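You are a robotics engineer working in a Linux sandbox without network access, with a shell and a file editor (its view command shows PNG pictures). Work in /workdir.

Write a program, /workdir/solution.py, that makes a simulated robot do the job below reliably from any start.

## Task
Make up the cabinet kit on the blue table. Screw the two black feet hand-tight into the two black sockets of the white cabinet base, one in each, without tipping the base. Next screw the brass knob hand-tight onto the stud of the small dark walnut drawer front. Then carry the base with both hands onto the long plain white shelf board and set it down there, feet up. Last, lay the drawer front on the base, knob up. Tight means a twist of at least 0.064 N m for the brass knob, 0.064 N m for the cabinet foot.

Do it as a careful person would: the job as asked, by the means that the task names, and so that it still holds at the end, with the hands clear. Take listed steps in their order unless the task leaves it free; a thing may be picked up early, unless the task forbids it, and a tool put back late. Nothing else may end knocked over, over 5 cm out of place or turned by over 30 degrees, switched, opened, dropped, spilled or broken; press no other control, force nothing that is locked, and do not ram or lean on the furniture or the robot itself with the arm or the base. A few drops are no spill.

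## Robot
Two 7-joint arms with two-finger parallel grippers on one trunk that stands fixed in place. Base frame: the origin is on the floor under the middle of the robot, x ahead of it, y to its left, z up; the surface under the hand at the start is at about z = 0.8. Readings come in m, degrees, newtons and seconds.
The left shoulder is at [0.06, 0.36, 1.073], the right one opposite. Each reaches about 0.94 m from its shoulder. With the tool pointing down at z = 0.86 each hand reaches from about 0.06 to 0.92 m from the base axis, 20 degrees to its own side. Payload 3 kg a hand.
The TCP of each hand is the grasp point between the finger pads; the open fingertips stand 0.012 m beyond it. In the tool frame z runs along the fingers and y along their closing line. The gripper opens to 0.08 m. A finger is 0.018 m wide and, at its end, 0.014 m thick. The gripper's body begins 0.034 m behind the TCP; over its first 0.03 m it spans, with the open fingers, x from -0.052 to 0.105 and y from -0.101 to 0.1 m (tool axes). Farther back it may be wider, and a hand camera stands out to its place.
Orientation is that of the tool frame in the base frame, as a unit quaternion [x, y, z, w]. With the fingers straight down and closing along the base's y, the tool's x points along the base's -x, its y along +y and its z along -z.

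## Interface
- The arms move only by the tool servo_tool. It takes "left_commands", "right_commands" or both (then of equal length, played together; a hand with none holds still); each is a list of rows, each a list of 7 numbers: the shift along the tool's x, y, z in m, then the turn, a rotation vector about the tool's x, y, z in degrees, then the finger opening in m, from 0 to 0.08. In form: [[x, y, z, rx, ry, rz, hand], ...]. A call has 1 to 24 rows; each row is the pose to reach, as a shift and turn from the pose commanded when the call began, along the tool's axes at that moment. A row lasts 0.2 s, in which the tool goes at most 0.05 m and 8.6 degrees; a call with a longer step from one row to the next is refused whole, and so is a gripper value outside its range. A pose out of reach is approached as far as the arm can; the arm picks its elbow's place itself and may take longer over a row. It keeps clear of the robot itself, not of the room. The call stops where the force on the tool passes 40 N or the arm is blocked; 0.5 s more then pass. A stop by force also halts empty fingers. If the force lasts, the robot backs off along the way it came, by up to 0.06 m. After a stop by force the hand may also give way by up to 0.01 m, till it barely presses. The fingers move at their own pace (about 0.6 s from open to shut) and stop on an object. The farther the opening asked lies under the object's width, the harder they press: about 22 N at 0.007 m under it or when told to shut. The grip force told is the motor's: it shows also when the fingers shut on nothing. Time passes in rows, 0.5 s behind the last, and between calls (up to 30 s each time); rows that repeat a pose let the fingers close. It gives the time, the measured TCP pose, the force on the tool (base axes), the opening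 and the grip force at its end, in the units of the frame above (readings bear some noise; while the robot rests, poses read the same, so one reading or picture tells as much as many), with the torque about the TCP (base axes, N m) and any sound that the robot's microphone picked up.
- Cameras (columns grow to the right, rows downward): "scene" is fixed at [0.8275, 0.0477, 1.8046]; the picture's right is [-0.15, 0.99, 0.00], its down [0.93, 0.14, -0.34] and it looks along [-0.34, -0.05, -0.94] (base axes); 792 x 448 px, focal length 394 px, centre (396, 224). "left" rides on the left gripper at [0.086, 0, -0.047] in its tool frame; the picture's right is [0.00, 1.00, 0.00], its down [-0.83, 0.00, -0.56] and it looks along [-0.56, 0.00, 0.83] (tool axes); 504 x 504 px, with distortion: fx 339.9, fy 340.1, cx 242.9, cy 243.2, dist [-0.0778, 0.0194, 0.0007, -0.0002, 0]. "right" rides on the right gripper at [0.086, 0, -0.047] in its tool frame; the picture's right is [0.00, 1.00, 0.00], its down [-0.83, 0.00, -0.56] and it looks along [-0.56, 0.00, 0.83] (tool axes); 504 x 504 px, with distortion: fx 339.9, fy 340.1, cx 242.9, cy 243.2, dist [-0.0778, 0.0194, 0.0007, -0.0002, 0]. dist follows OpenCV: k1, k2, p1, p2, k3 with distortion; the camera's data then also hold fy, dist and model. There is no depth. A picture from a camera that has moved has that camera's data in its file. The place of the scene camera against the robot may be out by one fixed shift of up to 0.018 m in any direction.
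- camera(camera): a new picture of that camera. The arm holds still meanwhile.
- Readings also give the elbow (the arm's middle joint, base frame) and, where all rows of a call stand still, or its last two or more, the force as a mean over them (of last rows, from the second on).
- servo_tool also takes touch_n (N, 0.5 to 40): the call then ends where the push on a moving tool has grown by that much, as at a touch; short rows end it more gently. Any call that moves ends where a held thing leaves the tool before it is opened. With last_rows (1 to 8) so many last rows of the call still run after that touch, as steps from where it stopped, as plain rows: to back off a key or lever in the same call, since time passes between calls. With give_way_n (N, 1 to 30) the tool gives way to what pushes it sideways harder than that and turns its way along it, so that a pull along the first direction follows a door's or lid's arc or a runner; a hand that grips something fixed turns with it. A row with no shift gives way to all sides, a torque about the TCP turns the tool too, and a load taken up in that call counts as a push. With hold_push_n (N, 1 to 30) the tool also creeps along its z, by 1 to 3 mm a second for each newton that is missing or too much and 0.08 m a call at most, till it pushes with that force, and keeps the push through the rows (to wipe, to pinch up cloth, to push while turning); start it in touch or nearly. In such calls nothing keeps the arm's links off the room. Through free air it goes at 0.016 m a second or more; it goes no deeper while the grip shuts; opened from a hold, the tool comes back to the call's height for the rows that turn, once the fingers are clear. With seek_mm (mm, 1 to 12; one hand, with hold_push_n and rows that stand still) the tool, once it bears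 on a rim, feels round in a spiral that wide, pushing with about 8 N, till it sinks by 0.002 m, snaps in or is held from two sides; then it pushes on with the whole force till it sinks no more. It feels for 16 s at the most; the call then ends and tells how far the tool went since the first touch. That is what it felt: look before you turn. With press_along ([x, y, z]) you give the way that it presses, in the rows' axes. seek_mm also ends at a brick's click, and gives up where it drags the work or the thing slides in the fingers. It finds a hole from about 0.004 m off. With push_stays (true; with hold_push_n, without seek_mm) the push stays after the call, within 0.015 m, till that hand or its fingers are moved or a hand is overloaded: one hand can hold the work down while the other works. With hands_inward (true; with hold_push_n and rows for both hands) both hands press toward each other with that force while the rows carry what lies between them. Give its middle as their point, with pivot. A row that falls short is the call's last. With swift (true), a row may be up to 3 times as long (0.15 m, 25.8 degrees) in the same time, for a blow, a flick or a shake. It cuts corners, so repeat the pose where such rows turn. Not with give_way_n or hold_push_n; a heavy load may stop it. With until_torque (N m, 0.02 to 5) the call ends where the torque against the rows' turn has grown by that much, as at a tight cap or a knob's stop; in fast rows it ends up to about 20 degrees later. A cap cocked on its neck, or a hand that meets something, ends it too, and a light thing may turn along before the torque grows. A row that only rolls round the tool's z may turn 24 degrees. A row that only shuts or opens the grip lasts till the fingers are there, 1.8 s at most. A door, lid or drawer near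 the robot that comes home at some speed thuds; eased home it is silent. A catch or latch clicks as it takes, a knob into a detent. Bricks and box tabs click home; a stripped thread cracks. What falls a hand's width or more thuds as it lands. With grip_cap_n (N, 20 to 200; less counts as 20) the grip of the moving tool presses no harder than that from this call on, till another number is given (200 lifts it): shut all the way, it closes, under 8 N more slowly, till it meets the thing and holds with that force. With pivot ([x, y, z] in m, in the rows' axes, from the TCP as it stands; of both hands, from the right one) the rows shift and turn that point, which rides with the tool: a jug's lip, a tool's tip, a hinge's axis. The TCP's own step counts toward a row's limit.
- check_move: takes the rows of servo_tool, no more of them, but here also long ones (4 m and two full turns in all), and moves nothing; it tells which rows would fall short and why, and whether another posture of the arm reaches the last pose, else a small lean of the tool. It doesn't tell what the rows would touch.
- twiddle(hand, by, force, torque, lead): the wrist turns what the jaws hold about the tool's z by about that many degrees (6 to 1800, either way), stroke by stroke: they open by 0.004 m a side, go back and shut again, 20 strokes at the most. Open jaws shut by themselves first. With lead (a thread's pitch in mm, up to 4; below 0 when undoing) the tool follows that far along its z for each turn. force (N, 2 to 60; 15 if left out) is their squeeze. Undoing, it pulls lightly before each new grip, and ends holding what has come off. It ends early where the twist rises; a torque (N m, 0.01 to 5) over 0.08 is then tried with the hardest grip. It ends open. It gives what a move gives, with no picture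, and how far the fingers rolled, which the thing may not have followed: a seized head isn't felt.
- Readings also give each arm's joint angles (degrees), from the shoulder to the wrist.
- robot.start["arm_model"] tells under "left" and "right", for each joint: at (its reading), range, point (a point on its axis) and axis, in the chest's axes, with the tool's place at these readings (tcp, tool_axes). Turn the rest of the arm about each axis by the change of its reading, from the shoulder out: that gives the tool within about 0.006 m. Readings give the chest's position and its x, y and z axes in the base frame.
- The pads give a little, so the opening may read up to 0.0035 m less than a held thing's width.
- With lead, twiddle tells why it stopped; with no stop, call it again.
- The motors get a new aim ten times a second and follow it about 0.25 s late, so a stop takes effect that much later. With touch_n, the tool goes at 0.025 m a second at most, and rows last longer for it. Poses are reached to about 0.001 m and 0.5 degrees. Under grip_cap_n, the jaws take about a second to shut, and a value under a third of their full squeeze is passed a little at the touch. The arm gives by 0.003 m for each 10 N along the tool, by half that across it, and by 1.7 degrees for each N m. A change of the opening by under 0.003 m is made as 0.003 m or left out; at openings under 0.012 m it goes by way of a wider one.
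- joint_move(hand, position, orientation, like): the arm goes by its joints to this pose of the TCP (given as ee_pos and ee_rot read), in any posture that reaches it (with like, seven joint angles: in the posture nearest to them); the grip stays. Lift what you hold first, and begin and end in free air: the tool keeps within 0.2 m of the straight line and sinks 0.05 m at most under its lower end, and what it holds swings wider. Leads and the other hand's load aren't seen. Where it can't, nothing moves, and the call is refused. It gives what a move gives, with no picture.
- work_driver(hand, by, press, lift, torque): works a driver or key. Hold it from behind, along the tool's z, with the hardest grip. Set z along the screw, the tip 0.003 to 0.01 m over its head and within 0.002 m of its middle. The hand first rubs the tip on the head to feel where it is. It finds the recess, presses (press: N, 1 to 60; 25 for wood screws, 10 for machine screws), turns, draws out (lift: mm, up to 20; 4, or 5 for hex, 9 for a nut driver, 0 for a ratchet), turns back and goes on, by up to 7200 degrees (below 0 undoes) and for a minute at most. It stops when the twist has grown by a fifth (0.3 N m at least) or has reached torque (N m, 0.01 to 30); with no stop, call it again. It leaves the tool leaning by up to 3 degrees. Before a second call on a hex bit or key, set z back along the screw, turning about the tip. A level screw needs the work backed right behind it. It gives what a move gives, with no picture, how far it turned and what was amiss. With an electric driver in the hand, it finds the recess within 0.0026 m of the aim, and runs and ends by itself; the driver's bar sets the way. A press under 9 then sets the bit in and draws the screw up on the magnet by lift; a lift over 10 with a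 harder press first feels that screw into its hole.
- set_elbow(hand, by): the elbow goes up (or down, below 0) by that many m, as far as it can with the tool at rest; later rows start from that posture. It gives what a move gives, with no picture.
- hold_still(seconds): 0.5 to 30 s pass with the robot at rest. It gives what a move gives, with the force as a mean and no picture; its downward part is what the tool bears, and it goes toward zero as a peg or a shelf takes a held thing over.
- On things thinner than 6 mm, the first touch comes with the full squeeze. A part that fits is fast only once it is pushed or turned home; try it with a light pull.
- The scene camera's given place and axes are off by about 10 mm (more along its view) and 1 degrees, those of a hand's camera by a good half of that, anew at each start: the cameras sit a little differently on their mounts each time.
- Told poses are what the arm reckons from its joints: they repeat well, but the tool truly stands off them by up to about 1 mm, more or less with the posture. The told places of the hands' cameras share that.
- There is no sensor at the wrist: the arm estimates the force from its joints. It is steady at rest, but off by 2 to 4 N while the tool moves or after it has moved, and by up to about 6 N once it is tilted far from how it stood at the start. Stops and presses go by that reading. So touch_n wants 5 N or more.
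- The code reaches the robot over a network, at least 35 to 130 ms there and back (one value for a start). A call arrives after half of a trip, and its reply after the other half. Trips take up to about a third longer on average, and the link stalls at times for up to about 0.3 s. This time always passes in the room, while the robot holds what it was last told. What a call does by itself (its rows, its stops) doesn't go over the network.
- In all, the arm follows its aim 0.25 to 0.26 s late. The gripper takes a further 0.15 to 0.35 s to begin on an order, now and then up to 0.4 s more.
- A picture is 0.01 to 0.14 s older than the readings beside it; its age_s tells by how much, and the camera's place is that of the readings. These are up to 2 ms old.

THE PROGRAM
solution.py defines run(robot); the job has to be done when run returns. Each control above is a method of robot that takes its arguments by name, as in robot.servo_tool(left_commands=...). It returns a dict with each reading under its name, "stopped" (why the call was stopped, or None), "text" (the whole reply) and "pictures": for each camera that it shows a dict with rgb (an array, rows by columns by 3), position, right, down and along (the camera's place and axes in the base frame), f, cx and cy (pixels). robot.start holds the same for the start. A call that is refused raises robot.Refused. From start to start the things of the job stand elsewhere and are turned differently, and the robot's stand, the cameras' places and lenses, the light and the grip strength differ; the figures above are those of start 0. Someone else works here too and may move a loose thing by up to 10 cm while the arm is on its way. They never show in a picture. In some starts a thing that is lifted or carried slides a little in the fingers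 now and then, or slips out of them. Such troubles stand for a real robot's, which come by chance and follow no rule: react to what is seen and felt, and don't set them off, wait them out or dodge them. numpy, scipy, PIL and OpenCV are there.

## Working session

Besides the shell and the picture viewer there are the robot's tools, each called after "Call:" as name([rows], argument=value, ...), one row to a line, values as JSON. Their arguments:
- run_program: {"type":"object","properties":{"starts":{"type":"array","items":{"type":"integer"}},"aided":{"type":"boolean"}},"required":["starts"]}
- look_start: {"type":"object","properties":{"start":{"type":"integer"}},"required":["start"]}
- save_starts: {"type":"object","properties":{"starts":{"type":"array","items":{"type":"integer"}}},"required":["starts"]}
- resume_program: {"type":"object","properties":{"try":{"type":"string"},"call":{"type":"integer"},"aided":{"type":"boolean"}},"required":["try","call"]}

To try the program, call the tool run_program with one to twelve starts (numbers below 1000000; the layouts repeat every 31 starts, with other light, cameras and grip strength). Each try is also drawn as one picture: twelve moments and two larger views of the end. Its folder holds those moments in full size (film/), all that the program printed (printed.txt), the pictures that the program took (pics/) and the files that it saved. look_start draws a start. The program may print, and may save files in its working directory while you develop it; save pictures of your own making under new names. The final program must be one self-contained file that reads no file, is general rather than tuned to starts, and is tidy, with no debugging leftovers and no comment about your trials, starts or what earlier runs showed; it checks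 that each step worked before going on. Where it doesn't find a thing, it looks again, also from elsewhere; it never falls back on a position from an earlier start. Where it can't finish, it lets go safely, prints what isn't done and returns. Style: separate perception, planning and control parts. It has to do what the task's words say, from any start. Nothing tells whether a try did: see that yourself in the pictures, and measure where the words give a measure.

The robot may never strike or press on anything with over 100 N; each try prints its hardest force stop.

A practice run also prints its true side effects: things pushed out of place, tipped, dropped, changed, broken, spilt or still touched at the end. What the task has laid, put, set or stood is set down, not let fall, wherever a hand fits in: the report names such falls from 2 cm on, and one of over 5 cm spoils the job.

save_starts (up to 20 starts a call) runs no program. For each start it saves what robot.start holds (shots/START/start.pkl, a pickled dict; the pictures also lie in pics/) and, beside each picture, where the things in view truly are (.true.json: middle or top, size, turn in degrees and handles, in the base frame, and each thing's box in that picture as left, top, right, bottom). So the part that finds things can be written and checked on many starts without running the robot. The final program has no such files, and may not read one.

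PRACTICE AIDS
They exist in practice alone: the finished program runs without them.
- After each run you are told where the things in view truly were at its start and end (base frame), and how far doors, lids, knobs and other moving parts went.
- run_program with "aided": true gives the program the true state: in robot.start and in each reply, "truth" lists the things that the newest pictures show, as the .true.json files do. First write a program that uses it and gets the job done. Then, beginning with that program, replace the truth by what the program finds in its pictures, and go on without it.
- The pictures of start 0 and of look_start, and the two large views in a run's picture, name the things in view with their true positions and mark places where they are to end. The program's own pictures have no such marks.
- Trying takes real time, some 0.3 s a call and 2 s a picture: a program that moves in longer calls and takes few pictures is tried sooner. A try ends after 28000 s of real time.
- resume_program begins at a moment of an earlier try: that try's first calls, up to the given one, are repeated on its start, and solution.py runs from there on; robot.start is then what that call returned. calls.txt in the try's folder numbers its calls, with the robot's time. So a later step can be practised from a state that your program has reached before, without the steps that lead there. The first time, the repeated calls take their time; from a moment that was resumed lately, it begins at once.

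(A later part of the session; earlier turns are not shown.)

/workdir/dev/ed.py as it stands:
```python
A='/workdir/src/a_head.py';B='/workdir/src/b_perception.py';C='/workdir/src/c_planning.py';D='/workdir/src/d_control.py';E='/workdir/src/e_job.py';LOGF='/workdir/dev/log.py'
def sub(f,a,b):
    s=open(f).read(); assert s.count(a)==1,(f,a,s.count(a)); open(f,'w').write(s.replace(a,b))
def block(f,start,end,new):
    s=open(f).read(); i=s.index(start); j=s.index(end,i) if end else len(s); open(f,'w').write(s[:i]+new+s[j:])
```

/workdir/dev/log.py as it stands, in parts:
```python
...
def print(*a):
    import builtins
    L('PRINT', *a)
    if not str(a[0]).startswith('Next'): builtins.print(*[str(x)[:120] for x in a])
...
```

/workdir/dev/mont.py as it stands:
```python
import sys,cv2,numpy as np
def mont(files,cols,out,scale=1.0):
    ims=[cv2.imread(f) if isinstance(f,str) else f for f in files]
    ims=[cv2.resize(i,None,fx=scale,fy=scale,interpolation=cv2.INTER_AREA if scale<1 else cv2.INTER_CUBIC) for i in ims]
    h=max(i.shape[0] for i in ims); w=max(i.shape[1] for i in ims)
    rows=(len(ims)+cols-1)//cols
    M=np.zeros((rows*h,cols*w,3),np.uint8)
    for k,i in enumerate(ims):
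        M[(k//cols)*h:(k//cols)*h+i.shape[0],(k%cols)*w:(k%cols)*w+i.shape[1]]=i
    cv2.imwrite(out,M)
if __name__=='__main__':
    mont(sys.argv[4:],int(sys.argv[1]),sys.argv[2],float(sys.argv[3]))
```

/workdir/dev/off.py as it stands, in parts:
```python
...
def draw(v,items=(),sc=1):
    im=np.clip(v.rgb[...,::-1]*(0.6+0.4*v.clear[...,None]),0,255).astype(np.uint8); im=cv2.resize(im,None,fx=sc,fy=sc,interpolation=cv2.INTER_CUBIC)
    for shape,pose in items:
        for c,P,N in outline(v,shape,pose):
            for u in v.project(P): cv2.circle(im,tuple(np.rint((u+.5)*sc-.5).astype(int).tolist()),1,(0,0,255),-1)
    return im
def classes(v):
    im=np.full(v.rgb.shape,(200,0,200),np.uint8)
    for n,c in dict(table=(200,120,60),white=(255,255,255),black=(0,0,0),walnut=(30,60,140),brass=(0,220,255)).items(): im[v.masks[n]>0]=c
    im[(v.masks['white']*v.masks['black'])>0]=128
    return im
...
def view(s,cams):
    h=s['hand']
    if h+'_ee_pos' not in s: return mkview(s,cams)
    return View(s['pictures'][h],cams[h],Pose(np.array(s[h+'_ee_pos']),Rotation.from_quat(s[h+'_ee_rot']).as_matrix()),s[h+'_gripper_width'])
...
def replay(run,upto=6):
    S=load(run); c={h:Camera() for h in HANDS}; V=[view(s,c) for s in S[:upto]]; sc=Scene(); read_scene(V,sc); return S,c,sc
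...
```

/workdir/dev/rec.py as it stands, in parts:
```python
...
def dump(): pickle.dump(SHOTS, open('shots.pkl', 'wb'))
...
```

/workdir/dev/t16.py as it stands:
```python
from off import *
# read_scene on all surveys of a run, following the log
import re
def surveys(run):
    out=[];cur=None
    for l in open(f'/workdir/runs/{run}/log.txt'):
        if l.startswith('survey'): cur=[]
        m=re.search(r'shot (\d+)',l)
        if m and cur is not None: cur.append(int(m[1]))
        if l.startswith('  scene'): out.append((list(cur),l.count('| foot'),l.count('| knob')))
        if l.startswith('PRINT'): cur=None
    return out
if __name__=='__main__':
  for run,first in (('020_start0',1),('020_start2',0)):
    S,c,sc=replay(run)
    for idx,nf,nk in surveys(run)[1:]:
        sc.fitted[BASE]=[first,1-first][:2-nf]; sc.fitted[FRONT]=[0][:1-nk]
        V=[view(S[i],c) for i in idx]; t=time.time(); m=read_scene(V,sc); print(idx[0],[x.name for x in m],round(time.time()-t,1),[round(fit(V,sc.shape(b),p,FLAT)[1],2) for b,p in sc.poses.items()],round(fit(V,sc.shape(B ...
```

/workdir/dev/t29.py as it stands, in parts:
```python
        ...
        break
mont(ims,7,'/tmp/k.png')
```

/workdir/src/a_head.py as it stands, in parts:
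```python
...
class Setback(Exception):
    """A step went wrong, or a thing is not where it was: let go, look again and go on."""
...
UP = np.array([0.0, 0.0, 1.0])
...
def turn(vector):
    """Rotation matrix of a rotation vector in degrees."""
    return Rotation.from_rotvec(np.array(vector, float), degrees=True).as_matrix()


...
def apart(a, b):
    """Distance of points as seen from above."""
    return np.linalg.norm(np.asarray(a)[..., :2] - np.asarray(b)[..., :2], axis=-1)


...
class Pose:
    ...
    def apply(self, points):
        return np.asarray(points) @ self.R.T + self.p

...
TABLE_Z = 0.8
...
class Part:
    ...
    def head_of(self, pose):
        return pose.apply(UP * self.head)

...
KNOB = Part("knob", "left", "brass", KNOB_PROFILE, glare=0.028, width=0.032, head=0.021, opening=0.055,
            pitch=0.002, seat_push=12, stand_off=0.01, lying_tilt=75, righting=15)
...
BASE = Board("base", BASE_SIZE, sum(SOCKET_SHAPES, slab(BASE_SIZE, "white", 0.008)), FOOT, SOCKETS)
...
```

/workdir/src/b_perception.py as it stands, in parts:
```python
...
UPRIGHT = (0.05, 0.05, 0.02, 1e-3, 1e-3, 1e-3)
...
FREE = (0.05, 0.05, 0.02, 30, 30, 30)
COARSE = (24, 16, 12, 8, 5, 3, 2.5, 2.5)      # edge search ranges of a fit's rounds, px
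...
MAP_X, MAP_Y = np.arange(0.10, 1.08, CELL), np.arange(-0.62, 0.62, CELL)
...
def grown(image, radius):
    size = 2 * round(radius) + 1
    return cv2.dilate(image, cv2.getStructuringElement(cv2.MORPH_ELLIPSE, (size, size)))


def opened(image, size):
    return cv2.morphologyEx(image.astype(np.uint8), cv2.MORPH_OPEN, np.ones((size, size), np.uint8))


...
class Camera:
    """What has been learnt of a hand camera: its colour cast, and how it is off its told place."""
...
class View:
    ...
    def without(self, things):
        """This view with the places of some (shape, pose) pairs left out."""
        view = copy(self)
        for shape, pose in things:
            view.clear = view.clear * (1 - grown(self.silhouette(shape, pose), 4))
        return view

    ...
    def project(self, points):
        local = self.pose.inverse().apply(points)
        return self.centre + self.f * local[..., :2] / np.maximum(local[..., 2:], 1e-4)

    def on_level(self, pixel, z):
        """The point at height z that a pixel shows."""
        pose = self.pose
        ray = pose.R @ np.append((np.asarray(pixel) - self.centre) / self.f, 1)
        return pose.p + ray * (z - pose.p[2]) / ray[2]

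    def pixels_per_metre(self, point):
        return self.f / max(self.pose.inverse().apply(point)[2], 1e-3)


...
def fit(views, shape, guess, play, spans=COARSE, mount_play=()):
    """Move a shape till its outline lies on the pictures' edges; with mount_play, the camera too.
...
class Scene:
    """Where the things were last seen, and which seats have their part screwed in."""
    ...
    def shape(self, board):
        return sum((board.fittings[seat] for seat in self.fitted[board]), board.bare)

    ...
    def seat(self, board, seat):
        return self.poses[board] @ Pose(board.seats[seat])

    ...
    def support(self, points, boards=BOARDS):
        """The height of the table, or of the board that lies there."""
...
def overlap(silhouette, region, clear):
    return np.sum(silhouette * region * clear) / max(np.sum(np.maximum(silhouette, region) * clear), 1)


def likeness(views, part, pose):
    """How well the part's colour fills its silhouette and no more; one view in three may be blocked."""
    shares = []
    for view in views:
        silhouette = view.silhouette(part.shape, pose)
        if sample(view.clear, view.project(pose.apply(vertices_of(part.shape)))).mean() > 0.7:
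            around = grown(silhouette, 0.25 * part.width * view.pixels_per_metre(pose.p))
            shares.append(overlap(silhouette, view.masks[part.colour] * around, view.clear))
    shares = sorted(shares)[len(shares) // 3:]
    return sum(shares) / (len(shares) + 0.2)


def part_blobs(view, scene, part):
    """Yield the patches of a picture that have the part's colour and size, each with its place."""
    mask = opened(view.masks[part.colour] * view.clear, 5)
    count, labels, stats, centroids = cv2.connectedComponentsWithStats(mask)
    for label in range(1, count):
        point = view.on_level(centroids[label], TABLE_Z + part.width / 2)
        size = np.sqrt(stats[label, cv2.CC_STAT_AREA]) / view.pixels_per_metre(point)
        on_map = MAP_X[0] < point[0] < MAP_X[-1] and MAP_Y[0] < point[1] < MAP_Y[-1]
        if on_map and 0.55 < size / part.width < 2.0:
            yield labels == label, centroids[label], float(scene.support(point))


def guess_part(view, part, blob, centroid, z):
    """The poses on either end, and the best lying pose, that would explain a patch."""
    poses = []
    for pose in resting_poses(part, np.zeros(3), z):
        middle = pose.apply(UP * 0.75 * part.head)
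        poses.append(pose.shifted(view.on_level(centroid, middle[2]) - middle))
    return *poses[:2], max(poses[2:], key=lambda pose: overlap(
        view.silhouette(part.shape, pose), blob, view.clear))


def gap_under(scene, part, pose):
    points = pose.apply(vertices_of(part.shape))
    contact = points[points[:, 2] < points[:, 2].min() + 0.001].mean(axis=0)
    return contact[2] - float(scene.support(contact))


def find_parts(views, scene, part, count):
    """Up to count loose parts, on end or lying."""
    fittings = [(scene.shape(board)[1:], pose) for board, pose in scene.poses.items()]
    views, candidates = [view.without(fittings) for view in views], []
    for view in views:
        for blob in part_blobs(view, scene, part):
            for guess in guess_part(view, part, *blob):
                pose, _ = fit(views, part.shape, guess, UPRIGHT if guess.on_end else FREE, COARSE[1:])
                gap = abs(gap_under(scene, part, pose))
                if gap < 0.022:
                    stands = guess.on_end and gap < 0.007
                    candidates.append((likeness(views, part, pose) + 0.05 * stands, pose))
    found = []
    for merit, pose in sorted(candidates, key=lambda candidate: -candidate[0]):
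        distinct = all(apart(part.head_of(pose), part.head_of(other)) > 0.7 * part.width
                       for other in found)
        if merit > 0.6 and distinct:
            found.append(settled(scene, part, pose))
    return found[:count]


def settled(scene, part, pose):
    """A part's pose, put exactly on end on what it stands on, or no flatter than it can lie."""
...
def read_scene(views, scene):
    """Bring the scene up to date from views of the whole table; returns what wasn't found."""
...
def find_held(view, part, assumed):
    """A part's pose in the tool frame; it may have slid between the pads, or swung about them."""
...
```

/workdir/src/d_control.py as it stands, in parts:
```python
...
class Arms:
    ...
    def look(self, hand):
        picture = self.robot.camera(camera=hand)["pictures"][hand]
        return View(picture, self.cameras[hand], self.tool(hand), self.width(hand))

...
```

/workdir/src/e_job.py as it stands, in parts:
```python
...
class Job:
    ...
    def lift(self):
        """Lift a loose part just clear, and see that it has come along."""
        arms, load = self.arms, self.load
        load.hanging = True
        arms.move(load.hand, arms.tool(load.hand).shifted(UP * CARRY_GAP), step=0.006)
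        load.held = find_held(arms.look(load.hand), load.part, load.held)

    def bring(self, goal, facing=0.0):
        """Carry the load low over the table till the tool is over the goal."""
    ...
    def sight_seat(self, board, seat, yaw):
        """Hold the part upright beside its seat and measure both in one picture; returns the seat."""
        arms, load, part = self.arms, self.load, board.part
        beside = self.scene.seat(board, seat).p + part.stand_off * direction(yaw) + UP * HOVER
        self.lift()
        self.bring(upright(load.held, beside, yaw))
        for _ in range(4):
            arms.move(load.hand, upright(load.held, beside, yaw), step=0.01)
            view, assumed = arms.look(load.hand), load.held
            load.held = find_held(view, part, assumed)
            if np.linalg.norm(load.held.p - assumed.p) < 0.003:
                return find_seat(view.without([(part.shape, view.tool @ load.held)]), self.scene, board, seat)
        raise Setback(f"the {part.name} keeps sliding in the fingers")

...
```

Call:
run_program(starts=[8,9,10,13,15], aided=true)

```text
start 8: the program ran to its end; ended at 299 s after 147 calls; force stops 0; side effects: none; picture: runs/031_start8/film.png
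truly, at the start (base frame, m): upturned cabinet base middle [0.7, -0.1, 0.815], turned -180.0 degrees; walnut drawer front middle [0.772, 0.14, 0.809], turned -173.0 degrees; white cabinet shelf middle [0.35, -0.1, 0.808], turned 90.0 degrees; cabinet foot middle [0.63, -0.3, 0.839], turned 90.0 degrees; brass knob middle [0.65, 0.1, 0.814], turned 90.0 degrees; cabinet foot middle [0.78, -0.3, 0.839], turned 90.0 degrees; meter power button middle [0.62, 0.315, 0.836], slid to -0.0 (shut 0.0, open 0.003); moisture meter middle [0.591, 0.315, 0.814], turned 90.0 degrees; nail batten middle [0.34, 0.32, 0.819], turned 92.0 degrees; driver direction slider middle [0.511, 0.466, 0.853], slid to 0.01 (shut 0.0, open 0.02)
truly, at the end (base frame, m): upturned cabinet base middle [0.7, -0.1, 0.815], turned -180.0 degrees; walnut drawer front middle [0.775, 0.139, 0.809], turned -180.0 degrees; white cabinet shelf middle [0.35, -0.1, 0.808], turned 90.0 degrees; driver direction slider middle [0.511, 0.466, 0.853], slid to 0.01 (shut 0.0, open 0.02); cordless driver middle [0.53, 0.487, 0.83], turned 90.0 degrees; driver trigger middle [0.52, 0.505, 0.83], slid to -0.0 (shut 0.0, open 0.008); meter power button middle [0.62, 0.315, 0.836], slid to -0.0 (shut 0.0, open 0.003); cordless driver battery middle [0.638, 0.47, 0.83], turned 90.0 degrees; moisture meter middle [0.591, 0.315, 0.814], turned 90.0 degrees; cabinet foot middle [0.63, -0.3, 0.839], turned 90.0 degrees; driver chuck middle [0.475, 0.578, 0.83], turned to -0.0 degrees (shut 0.0, open 360.0); nail batten middle [0.34, 0.32, 0.819], turned 92.0 degrees; rubber mallet middle [0.255, 0.51, 0.829], turned -90.0 degrees; cabinet foot middle [0.78, -0.3, 0.839], turned 90.0 degrees; tape cover middle [0.545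, 0.74, 0.857], turned to -0.0 degrees (shut 0.0, open 100.0); hammer middle [0.38, 0.62, 0.816], turned 90.0 degrees
truly, parts that move: meter power button slides from 0 (shut) to 3 (open) mm: -0 at the start, -0 to -0 on the way, -0 at the end; driver direction slider slides from 0 (shut) to 20 (open) mm: 10 at the start, 10 to 10 on the way, 10 at the end; first nail slides from 0 (shut) to 20 (open) mm: 0 at the start, 0 to 0 on the way, 0 at the end; second nail slides from 0 (shut) to 20 (open) mm: 0 at the start, 0 to 0 on the way, 0 at the end; driver trigger slides from 0 (shut) to 8 (open) mm: -0 at the start, -0 to -0 on the way, -0 at the end; fence lock lever turns from 0 (shut) to 70 (open) degrees: -0 at the start, -0 to -0 on the way, -0 at the end; driver chuck turns from 0 (shut) to 360 (open) degrees: -0 at the start, -0 to -0 on the way, -0 at the end; tape cover turns from 0 (shut) to 100 (open) degrees: -0 at the start, -0 to -0 on the way, -0 at the end
Setback: TEST DROP
Setback: TEST DROP
Setback: a hand fell short of its goal
The job is done.

start 9: the program ran to its end; ended at 266 s after 124 calls; force stops 0; side effects: front knob tipped; picture: runs/031_start9/film.png
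truly, at the start (base frame, m): upturned cabinet base middle [0.7, 0.0, 0.815], turned -180.0 degrees; walnut drawer front middle [0.79, 0.268, 0.809], turned -65.0 degrees; white cabinet shelf middle [0.309, -0.002, 0.808], turned 89.0 degrees; cabinet foot middle [0.63, -0.2, 0.839], turned 90.0 degrees; brass knob middle [0.65, 0.2, 0.814], turned 90.0 degrees; cabinet foot middle [0.78, -0.2, 0.839], turned 90.0 degrees; meter power button middle [0.62, 0.415, 0.836], slid to -0.0 (shut 0.0, open 0.003); moisture meter middle [0.591, 0.415, 0.814], turned 90.0 degrees; nail batten middle [0.34, 0.42, 0.819], turned 92.0 degrees; driver direction slider middle [0.511, 0.566, 0.853], slid to 0.01 (shut 0.0, open 0.02)
truly, at the end (base frame, m): upturned cabinet base middle [0.7, 0.0, 0.815], turned -180.0 degrees; walnut drawer front middle [0.79, 0.268, 0.809], turned -65.0 degrees; white cabinet shelf middle [0.309, -0.002, 0.808], turned 89.0 degrees; meter power button middle [0.62, 0.415, 0.836], slid to -0.0 (shut 0.0, open 0.003); driver direction slider middle [0.511, 0.566, 0.853], slid to 0.01 (shut 0.0, open 0.02); moisture meter middle [0.591, 0.415, 0.814], turned 90.0 degrees; nail batten middle [0.34, 0.42, 0.819], turned 92.0 degrees; cordless driver middle [0.53, 0.587, 0.83], turned 90.0 degrees; driver trigger middle [0.52, 0.605, 0.83], slid to -0.0 (shut 0.0, open 0.008); cordless driver battery middle [0.638, 0.57, 0.83], turned 90.0 degrees; cabinet foot middle [0.63, -0.2, 0.839], turned 90.0 degrees; rubber mallet middle [0.255, 0.61, 0.829], turned -90.0 degrees; table fence middle [0.535, -0.711, 0.82], slid to 0.0 (shut 0.0, open 0.42); brass knob middle [0.678, 0.134, 0.815], turned 109.0 degrees; cabinet foot middle [0.78, -0.2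, 0.839], turned 90.0 degrees
truly, parts that move: meter power button slides from 0 (shut) to 3 (open) mm: -0 at the start, -0 to -0 on the way, -0 at the end; driver direction slider slides from 0 (shut) to 20 (open) mm: 10 at the start, 10 to 10 on the way, 10 at the end; first nail slides from 0 (shut) to 20 (open) mm: 0 at the start, 0 to 0 on the way, 0 at the end; driver trigger slides from 0 (shut) to 8 (open) mm: -0 at the start, -0 to -0 on the way, -0 at the end; driver chuck turns from 0 (shut) to 360 (open) degrees: -0 at the start, -0 to -0 on the way, -0 at the end; table fence slides from 0 (shut) to 420 (open) mm: 0 at the start, 0 to 0 on the way, 0 at the end
Setback: TEST DROP
Setback: the knob is not where it was
Setback: the knob is not where it was
Setback: the knob is not where it was
Setback: the knob is not where it was
Setback: the knob is not where it was
Setback: the knob is not where it was
Setback: the knob is not where it was
Setback: the knob is not where it was
Setback: the knob is not where it was
Not done: screw in a knob of the drawer front.

start 10: the program ran to its end; ended at 212 s after 105 calls; force stops 0; side effects: none; picture: runs/031_start10/film.png
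truly, at the start (base frame, m): upturned cabinet base middle [0.7, -0.05, 0.815], turned 180.0 degrees; walnut drawer front middle [0.767, 0.258, 0.809], turned 10.0 degrees; white cabinet shelf middle [0.35, -0.05, 0.808], turned 90.0 degrees; cabinet foot middle [0.63, -0.25, 0.839], turned 90.0 degrees; cabinet foot middle [0.78, -0.25, 0.839], turned 90.0 degrees; brass knob middle [0.65, 0.15, 0.814], turned 90.0 degrees; meter power button middle [0.62, 0.365, 0.836], slid to -0.0 (shut 0.0, open 0.003); moisture meter middle [0.591, 0.365, 0.814], turned 90.0 degrees; nail batten middle [0.34, 0.37, 0.819], turned 92.0 degrees
truly, at the end (base frame, m): upturned cabinet base middle [0.7, -0.05, 0.815], turned 180.0 degrees; walnut drawer front middle [0.729, 0.184, 0.809], turned 0.0 degrees; white cabinet shelf middle [0.35, -0.05, 0.808], turned 90.0 degrees; meter power button middle [0.62, 0.365, 0.836], slid to -0.0 (shut 0.0, open 0.003); cordless driver middle [0.53, 0.537, 0.83], turned 90.0 degrees; moisture meter middle [0.591, 0.365, 0.814], turned 90.0 degrees; nail batten middle [0.34, 0.37, 0.819], turned 92.0 degrees; cordless driver battery middle [0.638, 0.52, 0.83], turned 90.0 degrees; cabinet foot middle [0.63, -0.25, 0.839], turned 90.0 degrees; brass knob middle [0.729, 0.184, 0.832], turned 150.0 degrees; cabinet foot middle [0.78, -0.25, 0.839], turned 90.0 degrees; table fence middle [0.535, -0.761, 0.82], slid to 0.0 (shut 0.0, open 0.42)
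truly, parts that move: meter power button slides from 0 (shut) to 3 (open) mm: -0 at the start, -0 to -0 on the way, -0 at the end; first nail slides from 0 (shut) to 20 (open) mm: 0 at the start, 0 to 0 on the way, 0 at the end; table fence slides from 0 (shut) to 420 (open) mm: 0 at the start, 0 to 0 on the way, 0 at the end
Setback: TEST DROP
Setback: TEST DROP
The job is done.

start 13: the program ran to its end; ended at 250 s after 123 calls; force stops 0; side effects: none; picture: runs/031_start13/film.png
truly, at the start (base frame, m): upturned cabinet base middle [0.7, -0.05, 0.815], turned -180.0 degrees; walnut drawer front middle [0.789, 0.193, 0.809], turned 138.0 degrees; white cabinet shelf middle [0.337, -0.045, 0.808], turned 85.0 degrees; brass knob middle [0.65, 0.15, 0.814], turned 90.0 degrees; meter power button middle [0.62, 0.365, 0.836], slid to -0.0 (shut 0.0, open 0.003); cabinet foot middle [0.63, -0.25, 0.839], turned 90.0 degrees; moisture meter middle [0.591, 0.365, 0.814], turned 90.0 degrees; nail batten middle [0.34, 0.37, 0.819], turned 92.0 degrees; driver direction slider middle [0.511, 0.516, 0.853], slid to 0.01 (shut 0.0, open 0.02); cabinet foot middle [0.78, -0.25, 0.839], turned 90.0 degrees; cordless driver middle [0.53, 0.537, 0.83], turned 90.0 degrees; cordless driver battery middle [0.638, 0.52, 0.83], turned 90.0 degrees; driver trigger middle [0.52, 0.555, 0.83], slid to -0.0 (shut 0.0, open 0.008)
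truly, at the end (base frame, m): upturned cabinet base middle [0.7, -0.05, 0.815], turned -180.0 degrees; walnut drawer front middle [0.792, 0.192, 0.809], turned 131.0 degrees; white cabinet shelf middle [0.337, -0.045, 0.808], turned 85.0 degrees; driver direction slider middle [0.511, 0.516, 0.853], slid to 0.01 (shut 0.0, open 0.02); meter power button middle [0.62, 0.365, 0.836], slid to -0.0 (shut 0.0, open 0.003); cordless driver middle [0.53, 0.537, 0.83], turned 90.0 degrees; moisture meter middle [0.591, 0.365, 0.814], turned 90.0 degrees; driver trigger middle [0.52, 0.555, 0.83], slid to -0.0 (shut 0.0, open 0.008); nail batten middle [0.34, 0.37, 0.819], turned 92.0 degrees; cordless driver battery middle [0.638, 0.52, 0.83], turned 90.0 degrees; cabinet foot middle [0.63, -0.25, 0.839], turned 90.0 degrees; driver chuck middle [0.475, 0.628, 0.83], turned to -0.0 degrees (shut 0.0, open 360.0); rubber mallet middle [0.255, 0.56, 0.829], turned -90.0 degrees; fence lock lever middle [0.513, -0.765, 0.852], turned to -0.0 degrees (shut 0.0, open 70.0); cabinet foot middle [0.78, -0.25, 0.839], turned 90.0 degrees; table fence middle [0.535, -0.761, 0.82], slid to 0.0 (shut 0.0, open 0.42)
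truly, parts that move: meter power button slides from 0 (shut) to 3 (open) mm: -0 at the start, -0 to -0 on the way, -0 at the end; driver direction slider slides from 0 (shut) to 20 (open) mm: 10 at the start, 10 to 10 on the way, 10 at the end; driver trigger slides from 0 (shut) to 8 (open) mm: -0 at the start, -0 to -0 on the way, -0 at the end; first nail slides from 0 (shut) to 20 (open) mm: 0 at the start, 0 to 0 on the way, 0 at the end; fence lock lever turns from 0 (shut) to 70 (open) degrees: -0 at the start, -0 to -0 on the way, -0 at the end; table fence slides from 0 (shut) to 420 (open) mm: 0 at the start, 0 to 0 on the way, 0 at the end; driver chuck turns from 0 (shut) to 360 (open) degrees: -0 at the start, -0 to -0 on the way, -0 at the end
Setback: TEST DROP
Setback: TEST DROP
The job is done.

start 15: the program ran to its end; ended at 387 s after 184 calls; force stops 0; side effects: front knob tipped; picture: runs/031_start15/film.png
truly, at the start (base frame, m): upturned cabinet base middle [0.7, -0.1, 0.815], turned -180.0 degrees; walnut drawer front middle [0.765, 0.216, 0.809], turned 84.0 degrees; white cabinet shelf middle [0.36, -0.139, 0.808], turned 92.0 degrees; cabinet foot middle [0.63, -0.3, 0.839], turned 90.0 degrees; brass knob middle [0.65, 0.1, 0.814], turned 90.0 degrees; meter power button middle [0.62, 0.315, 0.836], slid to -0.0 (shut 0.0, open 0.003); moisture meter middle [0.591, 0.315, 0.814], turned 90.0 degrees; cabinet foot middle [0.78, -0.3, 0.839], turned 90.0 degrees; driver direction slider middle [0.511, 0.466, 0.853], slid to 0.01 (shut 0.0, open 0.02); cordless driver battery middle [0.638, 0.47, 0.83], turned 90.0 degrees; nail batten middle [0.34, 0.32, 0.819], turned 92.0 degrees; cordless driver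 middle [0.53, 0.487, 0.83], turned 90.0 degrees
truly, at the end (base frame, m): upturned cabinet base middle [0.7, -0.1, 0.815], turned -180.0 degrees; walnut drawer front middle [0.765, 0.216, 0.809], turned 84.0 degrees; white cabinet shelf middle [0.36, -0.139, 0.808], turned 92.0 degrees; driver direction slider middle [0.511, 0.466, 0.853], slid to 0.01 (shut 0.0, open 0.02); cordless driver middle [0.53, 0.487, 0.83], turned 90.0 degrees; second nail middle [0.338, 0.38, 0.854], slid to 0.0 (shut 0.0, open 0.02); meter power button middle [0.618, 0.316, 0.836], slid to -0.0 (shut 0.0, open 0.003); cordless driver battery middle [0.638, 0.47, 0.83], turned 90.0 degrees; moisture meter middle [0.59, 0.316, 0.814], turned 91.0 degrees; cabinet foot middle [0.63, -0.3, 0.839], turned 90.0 degrees; first nail middle [0.342, 0.26, 0.854], slid to 0.0 (shut 0.0, open 0.02); nail batten middle [0.34, 0.32, 0.819], turned 92.0 degrees; brass knob middle [0.671, 0.293, 0.814], turned -119.0 degrees; rubber mallet middle [0.255, 0.51, 0.829], turned -90.0 degrees; cabinet foot middle [0.78, -0.3, 0.839], turned 90.0 degrees; fence lock lever middle [0.513, -0.815, 0.852], turned to -0.0 degrees (shut 0.0, open 70.0)
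truly, parts that move: meter power button slides from 0 (shut) to 3 (open) mm: -0 at the start, -0 to -0 on the way, -0 at the end; driver direction slider slides from 0 (shut) to 20 (open) mm: 10 at the start, 10 to 10 on the way, 10 at the end; first nail slides from 0 (shut) to 20 (open) mm: 0 at the start, 0 to 0 on the way, 0 at the end; second nail slides from 0 (shut) to 20 (open) mm: 0 at the start, 0 to 0 on the way, 0 at the end; driver trigger slides from 0 (shut) to 8 (open) mm: -0 at the start, -0 to -0 on the way, -0 at the end; fence lock lever turns from 0 (shut) to 70 (open) degrees: -0 at the start, -0 to -0 on the way, -0 at the end; cordless driver battery release turns from 0 (shut) to 12 (open) degrees: -0 at the start, -0 to -0 on the way, -0 at the end; driver chuck turns from 0 (shut) to 360 (open) degrees: -0 at the start, -0 to -0 on the way, -0 at the end
Setback: TEST DROP
Setback: not found: knob
Setback: not found: knob
Setback: not found: knob
Setback: not found: knob
Setback: not found: knob
Setback: not found: knob
Setback: not found: knob
Setback: not found: knob
Setback: not found: knob
Not done: screw in a knob of the drawer front.
```

```bash
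cd /workdir/dev && cat > kn.sh <<'E'
for r in "$@"; do echo "== $r"; grep -E "truth knob|scene|PRINT Setback|AGAIN|^stand_up|^mate|touch " ../runs/$r/log.txt | sed -E 's/scene (\[[^]]*\]).*\| knob/SC/; s/scene (\[[^]]*\]).*/SC \1/; s/ +/ /g; s/PRINT Setback/SB/; s/truth knob//; s/, / /g' | cut -c1-70 | head -${N:-22} | paste -sd';' ; done
E
N=13 bash kn.sh 031_start9 031_start15; N=30 bash kn.sh 031_start8; grep -B4 -m1 "fell short" ../runs/031_start8/log.txt | cut -c1-250
cat > t30.py <<'E'
from t16 import *
ims=[]
for run,k in (('031_start9',2),('031_start15',2)):
    S,c,sc=replay(run); idx=surveys(run)[k][0]
    t=[t for i in idx for t in S[i]['truth'] if 'knob' in t['name']][-1]
    V=[view(S[i],c) for i in idx+[idx[-1]+1]]; P=find_parts(V[:-1],sc,KNOB,1); row=[]
    for v in V:
        u=v.project(np.array(t['centre'])).astype(int); r=int(0.035*v.pixels_per_metre(np.array(t['centre'])))
        if min(u)<r or max(u)>504-r: continue
        s=2 if r>50 else 4
        im=draw(v,[(KNOB.shape,p) for p in P],sc=s)[s*(u[1]-r):s*(u[1]+r),s*(u[0]-r):s*(u[0]+r)]
        cl=classes(v)[u[1]-r:u[1]+r,u[0]-r:u[0]+r]
        row.append(np.vstack([cv2.resize(x,(180,180),interpolation=cv2.INTER_AREA) for x in (im,cl)]))
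    ims+=(row+[row[0]*0]*6)[:6]
mont(ims,6,'/tmp/k.png')
E
python3 t30.py
```

```text
== 031_start9
  [0.65 0.2 0.814] 90.0 0; SC [0.6497 0.1999 0.8 ] tilt 0 like 0.81;  [0.649 0.2 0.815] 90.0 0;mate drawer front 0;  [0.65 0.2 0.826] 90.0 0;  [0.649 0.2 0.827] 90.0 0;  [0.684 0.226 0.856] 95.0 45;  [0.678 0.134 0.815] 109.0 74;SB: TEST DROP; SC [0.6773 0.1344 0.8 ] tilt 0 like 0.68; AGAIN FAILED knob 0.39 [ 1.1 -5.2 -13.2];SB: the knob is not where it was; SC [0.677 0.1343 0.8 ] tilt 0 like 0.68
== 031_start15
  [0.65 0.1 0.814] 90.0 0; SC [0.6513 0.1005 0.8 ] tilt 0 like 0.78;mate drawer front 0;  [0.65 0.1 0.826] 90.0 0;  [0.689 0.15 0.876] 96.0 45;  [0.677 0.3 0.818] -100.0 150;  [0.671 0.293 0.814] -119.0 180;SB: TEST DROP; SC ['knob']; SC ['knob'];SB: not found: knob; SC ['knob']; SC ['knob']
== 031_start8
  [0.65 0.1 0.814] 90.0 0; SC [0.6501 0.1001 0.8 ] tilt 0 like 0.79;  [0.649 0.1 0.815] 90.0 0;mate drawer front 0;  [0.649 0.1 0.826] 90.0 0;  [0.726 0.134 0.874] 127.0 45;  [0.708 0.097 0.832] -169.0 180;SB: TEST DROP; SC [0.7084 0.0969 0.8477] tilt 180 like 0.83;stand_up knob;  [0.708 0.098 0.833] -169.0 180;  [0.633 0.103 0.829] -176.0 137;SB: TEST DROP; SC [0.6258 0.1274 0.8297] tilt 180 like 0.82;stand_up knob;  [0.626 0.127 0.815] 180.0 180;  [0.596 0.11 0.831] 167.0 105;  [0.596 0.111 0.818] 167.0 105; touch 0.3;  [0.612 0.118 0.814] 64.0 74;  [0.608 0.12 0.815] 111.0 74; SC [0.6081 0.1211 0.8 ] tilt 0 like 0.62;  [0.608 0.12 0.814] 111.0 75;mate drawer front 0;  [0.608 0.12 0.826] 111.0 75;  [0.775 0.152 0.844] 100.0 38;  [0.775 0.153 0.847] 100.0 38;  [0.774 0.151 0.845] 85.0 7;  [0.773 0.151 0.846] 84.0 7;SB: a hand fell short of its goal
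      truth knob [0.774, 0.151, 0.845] 85.0 7
  [76] t 151.9 6  l [0.775, 0.1551, 0.8518] roll 130/128 lean 67.7 F [-2.2, 3.3, -0.5] Tz 0.16 w 0.031  
      truth knob [0.773, 0.151, 0.846] 84.0 7
  [77] t 152.7 2  l [0.7747, 0.1554, 0.8526] roll 130/128 lean 67.9 F [-4.4, 3.0, -1.1] Tz 0.41 w 0.031  
SETBACK in mate a hand fell short of its goal
```

View /tmp/k.png

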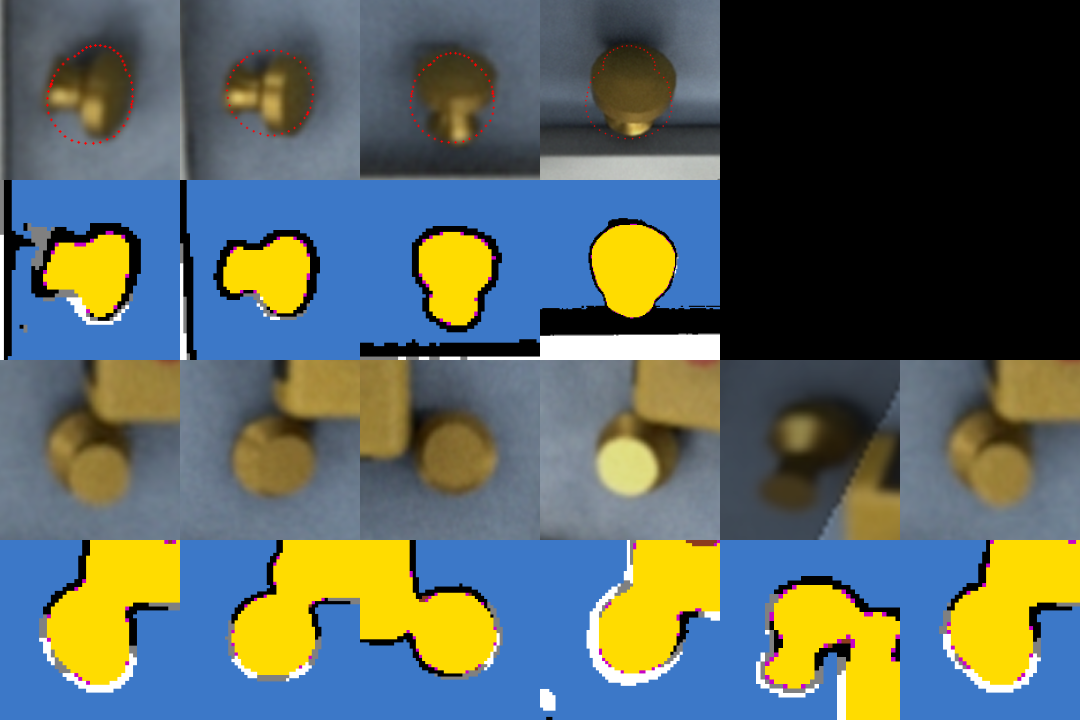

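```bash
cd /workdir/dev && cat > p7.py <<'E'
from ed import *
sub(B,'''            shares.append(overlap(silhouette, view.masks[part.colour] * around, view.clear))
''','''            blurred = grown(silhouette, 1) * grown(1 - silhouette, 1)
            shares.append(overlap(silhouette, view.masks[part.colour] * around, view.clear * (1 - blurred)))
''')
block(B,'def part_blobs(','def guess_part(','''def part_blobs(view, scene, part):
    """Yield the patches of a picture that have the part's colour and size, each with its place.

    Patches are told apart by their cores, since the part may touch something of its own colour.
    """
    mask = opened(view.masks[part.colour] * view.clear, 5)
    width = part.width * view.pixels_per_metre(view.on_level(view.centre, TABLE_Z + part.width / 2))
    cores = cv2.distanceTransform(mask, cv2.DIST_L2, 5) > 0.2 * width
    count, labels = cv2.connectedComponents(cores.astype(np.uint8))
    for label in range(1, count):
        blob = mask * (cv2.distanceTransform(np.uint8(labels != label), cv2.DIST_L2, 5) < 0.5 * width)
        centroid = np.argwhere(blob).mean(axis=0)[::-1]
        point = view.on_level(centroid, TABLE_Z + part.width / 2)
        size = np.sqrt(blob.sum()) / view.pixels_per_metre(point)
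        on_map = MAP_X[0] < point[0] < MAP_X[-1] and MAP_Y[0] < point[1] < MAP_Y[-1]
        if on_map and 0.55 < size / part.width < 2.0:
            yield blob, centroid, float(scene.support(point))


''')
sub(B,'0.05 * stands','0.03 * stands')
sub(E,'''        load.held = find_held(arms.look(load.hand), load.part, load.held)

''','''        self.measure_held()

    def measure_held(self):
        """Look how the part sits in the fingers; returns the view."""
        load = self.load
        view = self.arms.look(load.hand)
        held = find_held(view, load.part, load.held)
        if held.tilt < 160:
            raise Setback(f"the {load.part.name} is askew in the fingers")
        load.held = held
        return view

''')
sub(E,'''            view, assumed = arms.look(load.hand), load.held
            load.held = find_held(view, part, assumed)
''','''            assumed = load.held
            view = self.measure_held()
''')
E
python3 p7.py; cat > t31.py <<'E'
# cache surveys with loose parts: (run, shots, cams, fitted, truths)
from t16 import *
from multiprocessing import Pool
def one(run):
    try: S,c,sc=replay(run)
    except Exception: return []
    out=[]; seen=[]
    for n,(idx,nf,nk) in enumerate(surveys(run)):
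        ts={(t['name'].split()[-1],tuple(np.round(t['centre'],2))):t for i in idx[:6] for t in S[i]['truth'] if t['name'] in('brass knob','cabinet foot')}
        odd=[k for k,t in ts.items() if t['tilt']>20]
        if (odd and odd not in seen) or (n==0 and run[:3] in ('023','029')):
            seen.append(odd); out.append((run,n,[S[i] for i in idx[:6]],{h:(x.gains,x.mount.p,x.mount.R) for h,x in c.items()},list(ts.values())))
    return out
if __name__=='__main__':
    R=sum(Pool(2).map(one,[f.split('/')[-2] for f in sorted(glob.glob('/workdir/runs/0[23]*/shots.pkl')) if f.split('/')[-2]>'023']),[])
    pickle.dump(R,open('/tmp/surv.pkl','wb')); print(len(R))
E
time OMP_NUM_THREADS=1 python3 t31.py
```

```text
45
real	3m4.300s
user	5m26.665s
sys	0m10.060s
```

```bash
cd /workdir/dev && cat > t32.py <<'E'
from off import *
import off
from multiprocessing import Pool
def cat(t): return 'U' if t<12 else 'I' if t>135 else 'L'
def one(r):
    run,n,shots,cs,ts=r; c={}
    for h,(g,p,R) in cs.items(): c[h]=Camera(); c[h].gains=g; c[h].mount=Pose(p,R); c[h].placed=c[h].aimed=True
    V=[view(s,c) for s in shots]; sc=Scene(); log=[]
    hi=[t for t in ts if 'foot' in t['name'] and t['tilt']<5 and t['centre'][2]>0.865]
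    sc.fitted[BASE]=[0,1][:len({round(t['centre'][1]*10) for t in hi})]
    def lk(views,part,pose): x=likeness(views,part,pose); log.append((part,pose,x)); return x
    off.likeness=lk; t0=time.process_time(); m=read_scene(V,sc); o=[]
    for part,ps in sc.loose.items():
        for p in ps:
            mid=p.apply(UP*part.profile[-1][1]/2); T=[t for t in ts if part.name in t['name']]
            t=min(T,key=lambda t:apart(t['centre'],mid)) if T else dict(centre=mid,tilt=0)
            near=[(cat(q.tilt),x) for k,q,x in log if k is part and apart(part.head_of(q),part.head_of(p))<0.7*part.width]
            o.append((run,n,part.name,cat(t['tilt']),cat(p.tilt),np.linalg.norm(mid-t['centre'])*1000,max([x for k,x in near if k==cat(t['tilt'])],default=0),max([x for k,x in near if k!=cat(t['tilt'])],default=0)))
    false=max([x for k,q,x in log if all(apart(k.head_of(q),k.head_of(p))>0.7*k.width for p in sc.loose[k])],default=0)
    return o,(run,n,[x.name for x in m],round(float(false),2),round(time.process_time()-t0,1))
if __name__=='__main__':
    R=Pool(2).map(one,pickle.load(open('/tmp/surv.pkl','rb'))); O=sum((r[0] for r in R),[])
    for k in product(('foot','knob'),'ULI'):
        X=np.array([o[5:] for o in O if o[2:4]==k])
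        if len(X): print(k,len(X),'err max',X[:,0].max().round(1),'like',X[:,1].min().round(2),X[:,1].mean().round(2),'margin',(X[:,1]-X[:,2]).min().round(3),(X[:,1]-X[:,2]).mean().round(2))
    print('wrong',[o for o in O if o[3]!=o[4] or o[5]>6]); print('missing',[r[1] for r in R if r[1][2]]); print('false',sorted(r[1][3] for r in R)[-8:],'time',max(r[1][4] for r in R))
E
time OMP_NUM_THREADS=1 python3 t32.py
```

```text
('foot', 'U') 80 err max 1.9 like 0.83 0.88 margin 0.004 0.11
('foot', 'L') 5 err max 1.8 like 0.83 0.87 margin 0.272 0.35
('knob', 'U') 19 err max 1.9 like 0.88 0.9 margin -0.024 -0.0
('knob', 'L') 20 err max 3.1 like 0.79 0.84 margin 0.051 0.1
('knob', 'I') 6 err max 32.9 like 0.55 0.85 margin -0.037 -0.0
wrong [('031_start15', 1, 'knob', 'I', 'U', np.float64(32.91491544641586), np.float32(0.55160564), np.float32(0.58856034))]
missing []
false [0.65, 0.65, 0.65, 0.67, 0.67, 0.68, 0.68, 0.68] time 6.9
real	2m19.297s
user	4m17.489s
sys	0m1.194s
```

```bash
cd /workdir/dev && cat > t33.py <<'E'
from t32 import *
r=[r for r in pickle.load(open('/tmp/surv.pkl','rb')) if r[0]=='031_start15'][-1]
run,n,shots,cs,ts=r; c={}
for h,(g,p,R) in cs.items(): c[h]=Camera(); c[h].gains=g; c[h].mount=Pose(p,R); c[h].placed=c[h].aimed=True
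V=[view(s,c) for s in shots]; sc=Scene(); read_scene(V,sc); print(sc.loose[KNOB][0].p)
T=Pose(np.array([0.671,0.293,0.8297]),turn((180,0,0))); print('true',likeness(V,KNOB,T)); p,s=fit(V,KNOB.shape,T,UPRIGHT,COARSE[1:]); print(p.p,s,likeness(V,KNOB,p))
for i,v in enumerate(V):
    for b in part_blobs(v,sc,KNOB):
        o=[]
        for g in guess_part(v,KNOB,*b):
            p,s=fit(V,KNOB.shape,g,UPRIGHT if g.on_end else FREE,COARSE[1:]); o.append(f'{KNOB.head_of(p).round(3)} {p.tilt:.0f} s{s:.2f} l{likeness(V,KNOB,p):.2f}')
        print(i,v.on_level(b[1],0.816)[:2].round(3),*o)
E
python3 t33.py
```

```text
[0.6405 0.3053 0.8   ]
true 0.7368727
[0.6722 0.2934 0.831 ] 0.8861788617886179 0.7565329
0 [0.557 0.313] [0.56  0.305 0.816] 0 s0.42 l0.54 [0.56  0.306 0.816] 180 s0.40 l0.52 [0.551 0.301 0.815] 91 s0.34 l0.54
0 [0.633 0.311] [0.64  0.305 0.824] 0 s0.47 l0.59 [0.64  0.306 0.827] 180 s0.48 l0.55 [0.64  0.304 0.826] 62 s0.55 l0.58
2 [0.558 0.313] [0.56  0.305 0.816] 0 s0.42 l0.54 [0.56  0.306 0.816] 180 s0.39 l0.52 [0.561 0.302 0.818] 75 s0.40 l0.54
4 [0.553 0.316] [0.56  0.326 0.818] 0 s0.44 l0.50 [0.56  0.306 0.816] 180 s0.40 l0.52 [0.561 0.304 0.82 ] 51 s0.45 l0.55
```

```bash
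cd /workdir/dev && cat > p8.py <<'E'
from ed import *
block(B,'def part_blobs(','def guess_part(','''def part_blobs(view, scene, part, waist):
    """Yield the patches of a picture that have the part's colour and size, each with its place.

    Patches are cut apart where they are narrower than waist.
    """
    scale = view.pixels_per_metre(view.on_level(view.centre, TABLE_Z + part.width / 2))
    mask = opened(view.masks[part.colour] * view.clear, 5)
    count, labels = cv2.connectedComponents(1 - grown(1 - mask, scale * waist / 2))
    for label in range(1, count):
        blob = grown(np.uint8(labels == label), scale * waist / 2)
        centroid = np.argwhere(blob).mean(axis=0)[::-1]
        point = view.on_level(centroid, TABLE_Z + part.width / 2)
        size = np.sqrt(blob.sum()) / view.pixels_per_metre(point)
        on_map = MAP_X[0] < point[0] < MAP_X[-1] and MAP_Y[0] < point[1] < MAP_Y[-1]
        if on_map and 0.55 < size / part.width < 2.0:
            yield blob, centroid, float(scene.support(point))


''')
block(B,'def find_parts(','def settled(','''def part_candidates(views, scene, part, waist):
    """Yield (merit, pose) for every pose at rest that explains a patch; one upright may be on a seat."""
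    for view in views:
        for blob in part_blobs(view, scene, part, waist):
            for guess in guess_part(view, part, *blob):
                pose, _ = fit(views, part.shape, guess, UPRIGHT if guess.on_end else FREE, COARSE[1:])
                lowest = -0.007 if pose.tilt < 45 else -0.015
                highest = 0.007 if pose.tilt > 135 else 0.022
                if lowest < (gap := gap_under(scene, part, pose)) < highest:
                    yield likeness(views, part, pose) + 0.02 * guess.on_end - 0.05 * (gap > 0.007), pose


def find_parts(views, scene, part, count):
    """Up to count loose parts. One that isn't seen at once may touch something of its own colour."""
    fittings = [(scene.shape(board)[1:], pose) for board, pose in scene.poses.items()]
    views, found = [view.without(fittings) for view in views], []
    for waist in (0, 0.7 * part.width):
        for merit, pose in sorted(part_candidates(views, scene, part, waist), key=lambda pair: -pair[0]):
            distinct = all(apart(part.head_of(pose), part.head_of(other)) > 0.7 * part.width
                           for other in found)
            if merit > 0.7 and distinct:
                found.append(settled(scene, part, pose))
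        if len(found) >= count:
            break
    return found[:count]


''')
E
python3 p8.py; sed -i 's/log.append((part,pose,x))/log.append((part,pose,x+0.02*pose.on_end-0.05*(gap_under(sc,part,pose)>0.007)))/' t32.py; time OMP_NUM_THREADS=1 python3 t32.py
```

```text
('foot', 'U') 80 err max 1.9 like 0.85 0.9 margin 0.024 0.14
('foot', 'L') 5 err max 1.8 like 0.83 0.87 margin 0.252 0.52
('knob', 'U') 19 err max 4.3 like 0.9 0.92 margin -0.004 0.03
('knob', 'L') 20 err max 3.1 like 0.8 0.84 margin 0.031 0.09
('knob', 'I') 6 err max 1.6 like 0.78 0.91 margin 0.027 0.39
wrong [('023_start47', 0, 'knob', 'U', 'L', np.float64(4.332438016312816), np.float64(0.9088950943946839), np.float64(0.9124386310577393))]
missing []
false [0.61, 0.61, 0.61, 0.63, 0.63, 0.64, 0.65, 0.66] time 7.1
real	2m19.799s
user	4m13.348s
sys	0m1.445s
```

```bash
cd /workdir/dev && cat > p9.py <<'E'
from ed import *
sub(B,'''                    yield likeness(views, part, pose) + 0.02 * guess.on_end - 0.05 * (gap > 0.007), pose
''','''                    propped = gap > 0.007 or abs(pose.tilt - guess.tilt) > 18
                    yield likeness(views, part, pose) - 0.07 * propped, pose
''')
sub(B,'merit > 0.7 and','merit > 0.69 and')
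E
python3 p9.py; sed -i 's/x+0.02\*pose.on_end-0.05\*(gap_under(sc,part,pose)>0.007)/x-0.07*(gap_under(sc,part,pose)>0.007 or not(pose.on_end or abs(pose.tilt-part.lying_tilt)<18))/' t32.py; time OMP_NUM_THREADS=1 python3 t32.py
```

```text
('foot', 'U') 80 err max 1.9 like 0.83 0.88 margin 0.074 0.17
('foot', 'L') 5 err max 1.8 like 0.83 0.87 margin 0.272 0.53
('knob', 'U') 19 err max 1.9 like 0.88 0.9 margin 0.003 0.06
('knob', 'L') 20 err max 3.1 like 0.8 0.84 margin 0.051 0.11
('knob', 'I') 6 err max 1.6 like 0.76 0.89 margin 0.027 0.38
wrong []
missing []
false [0.59, 0.59, 0.59, 0.6, 0.61, 0.63, 0.64, 0.65] time 7.4
real	2m20.655s
user	4m14.125s
sys	0m1.147s
```

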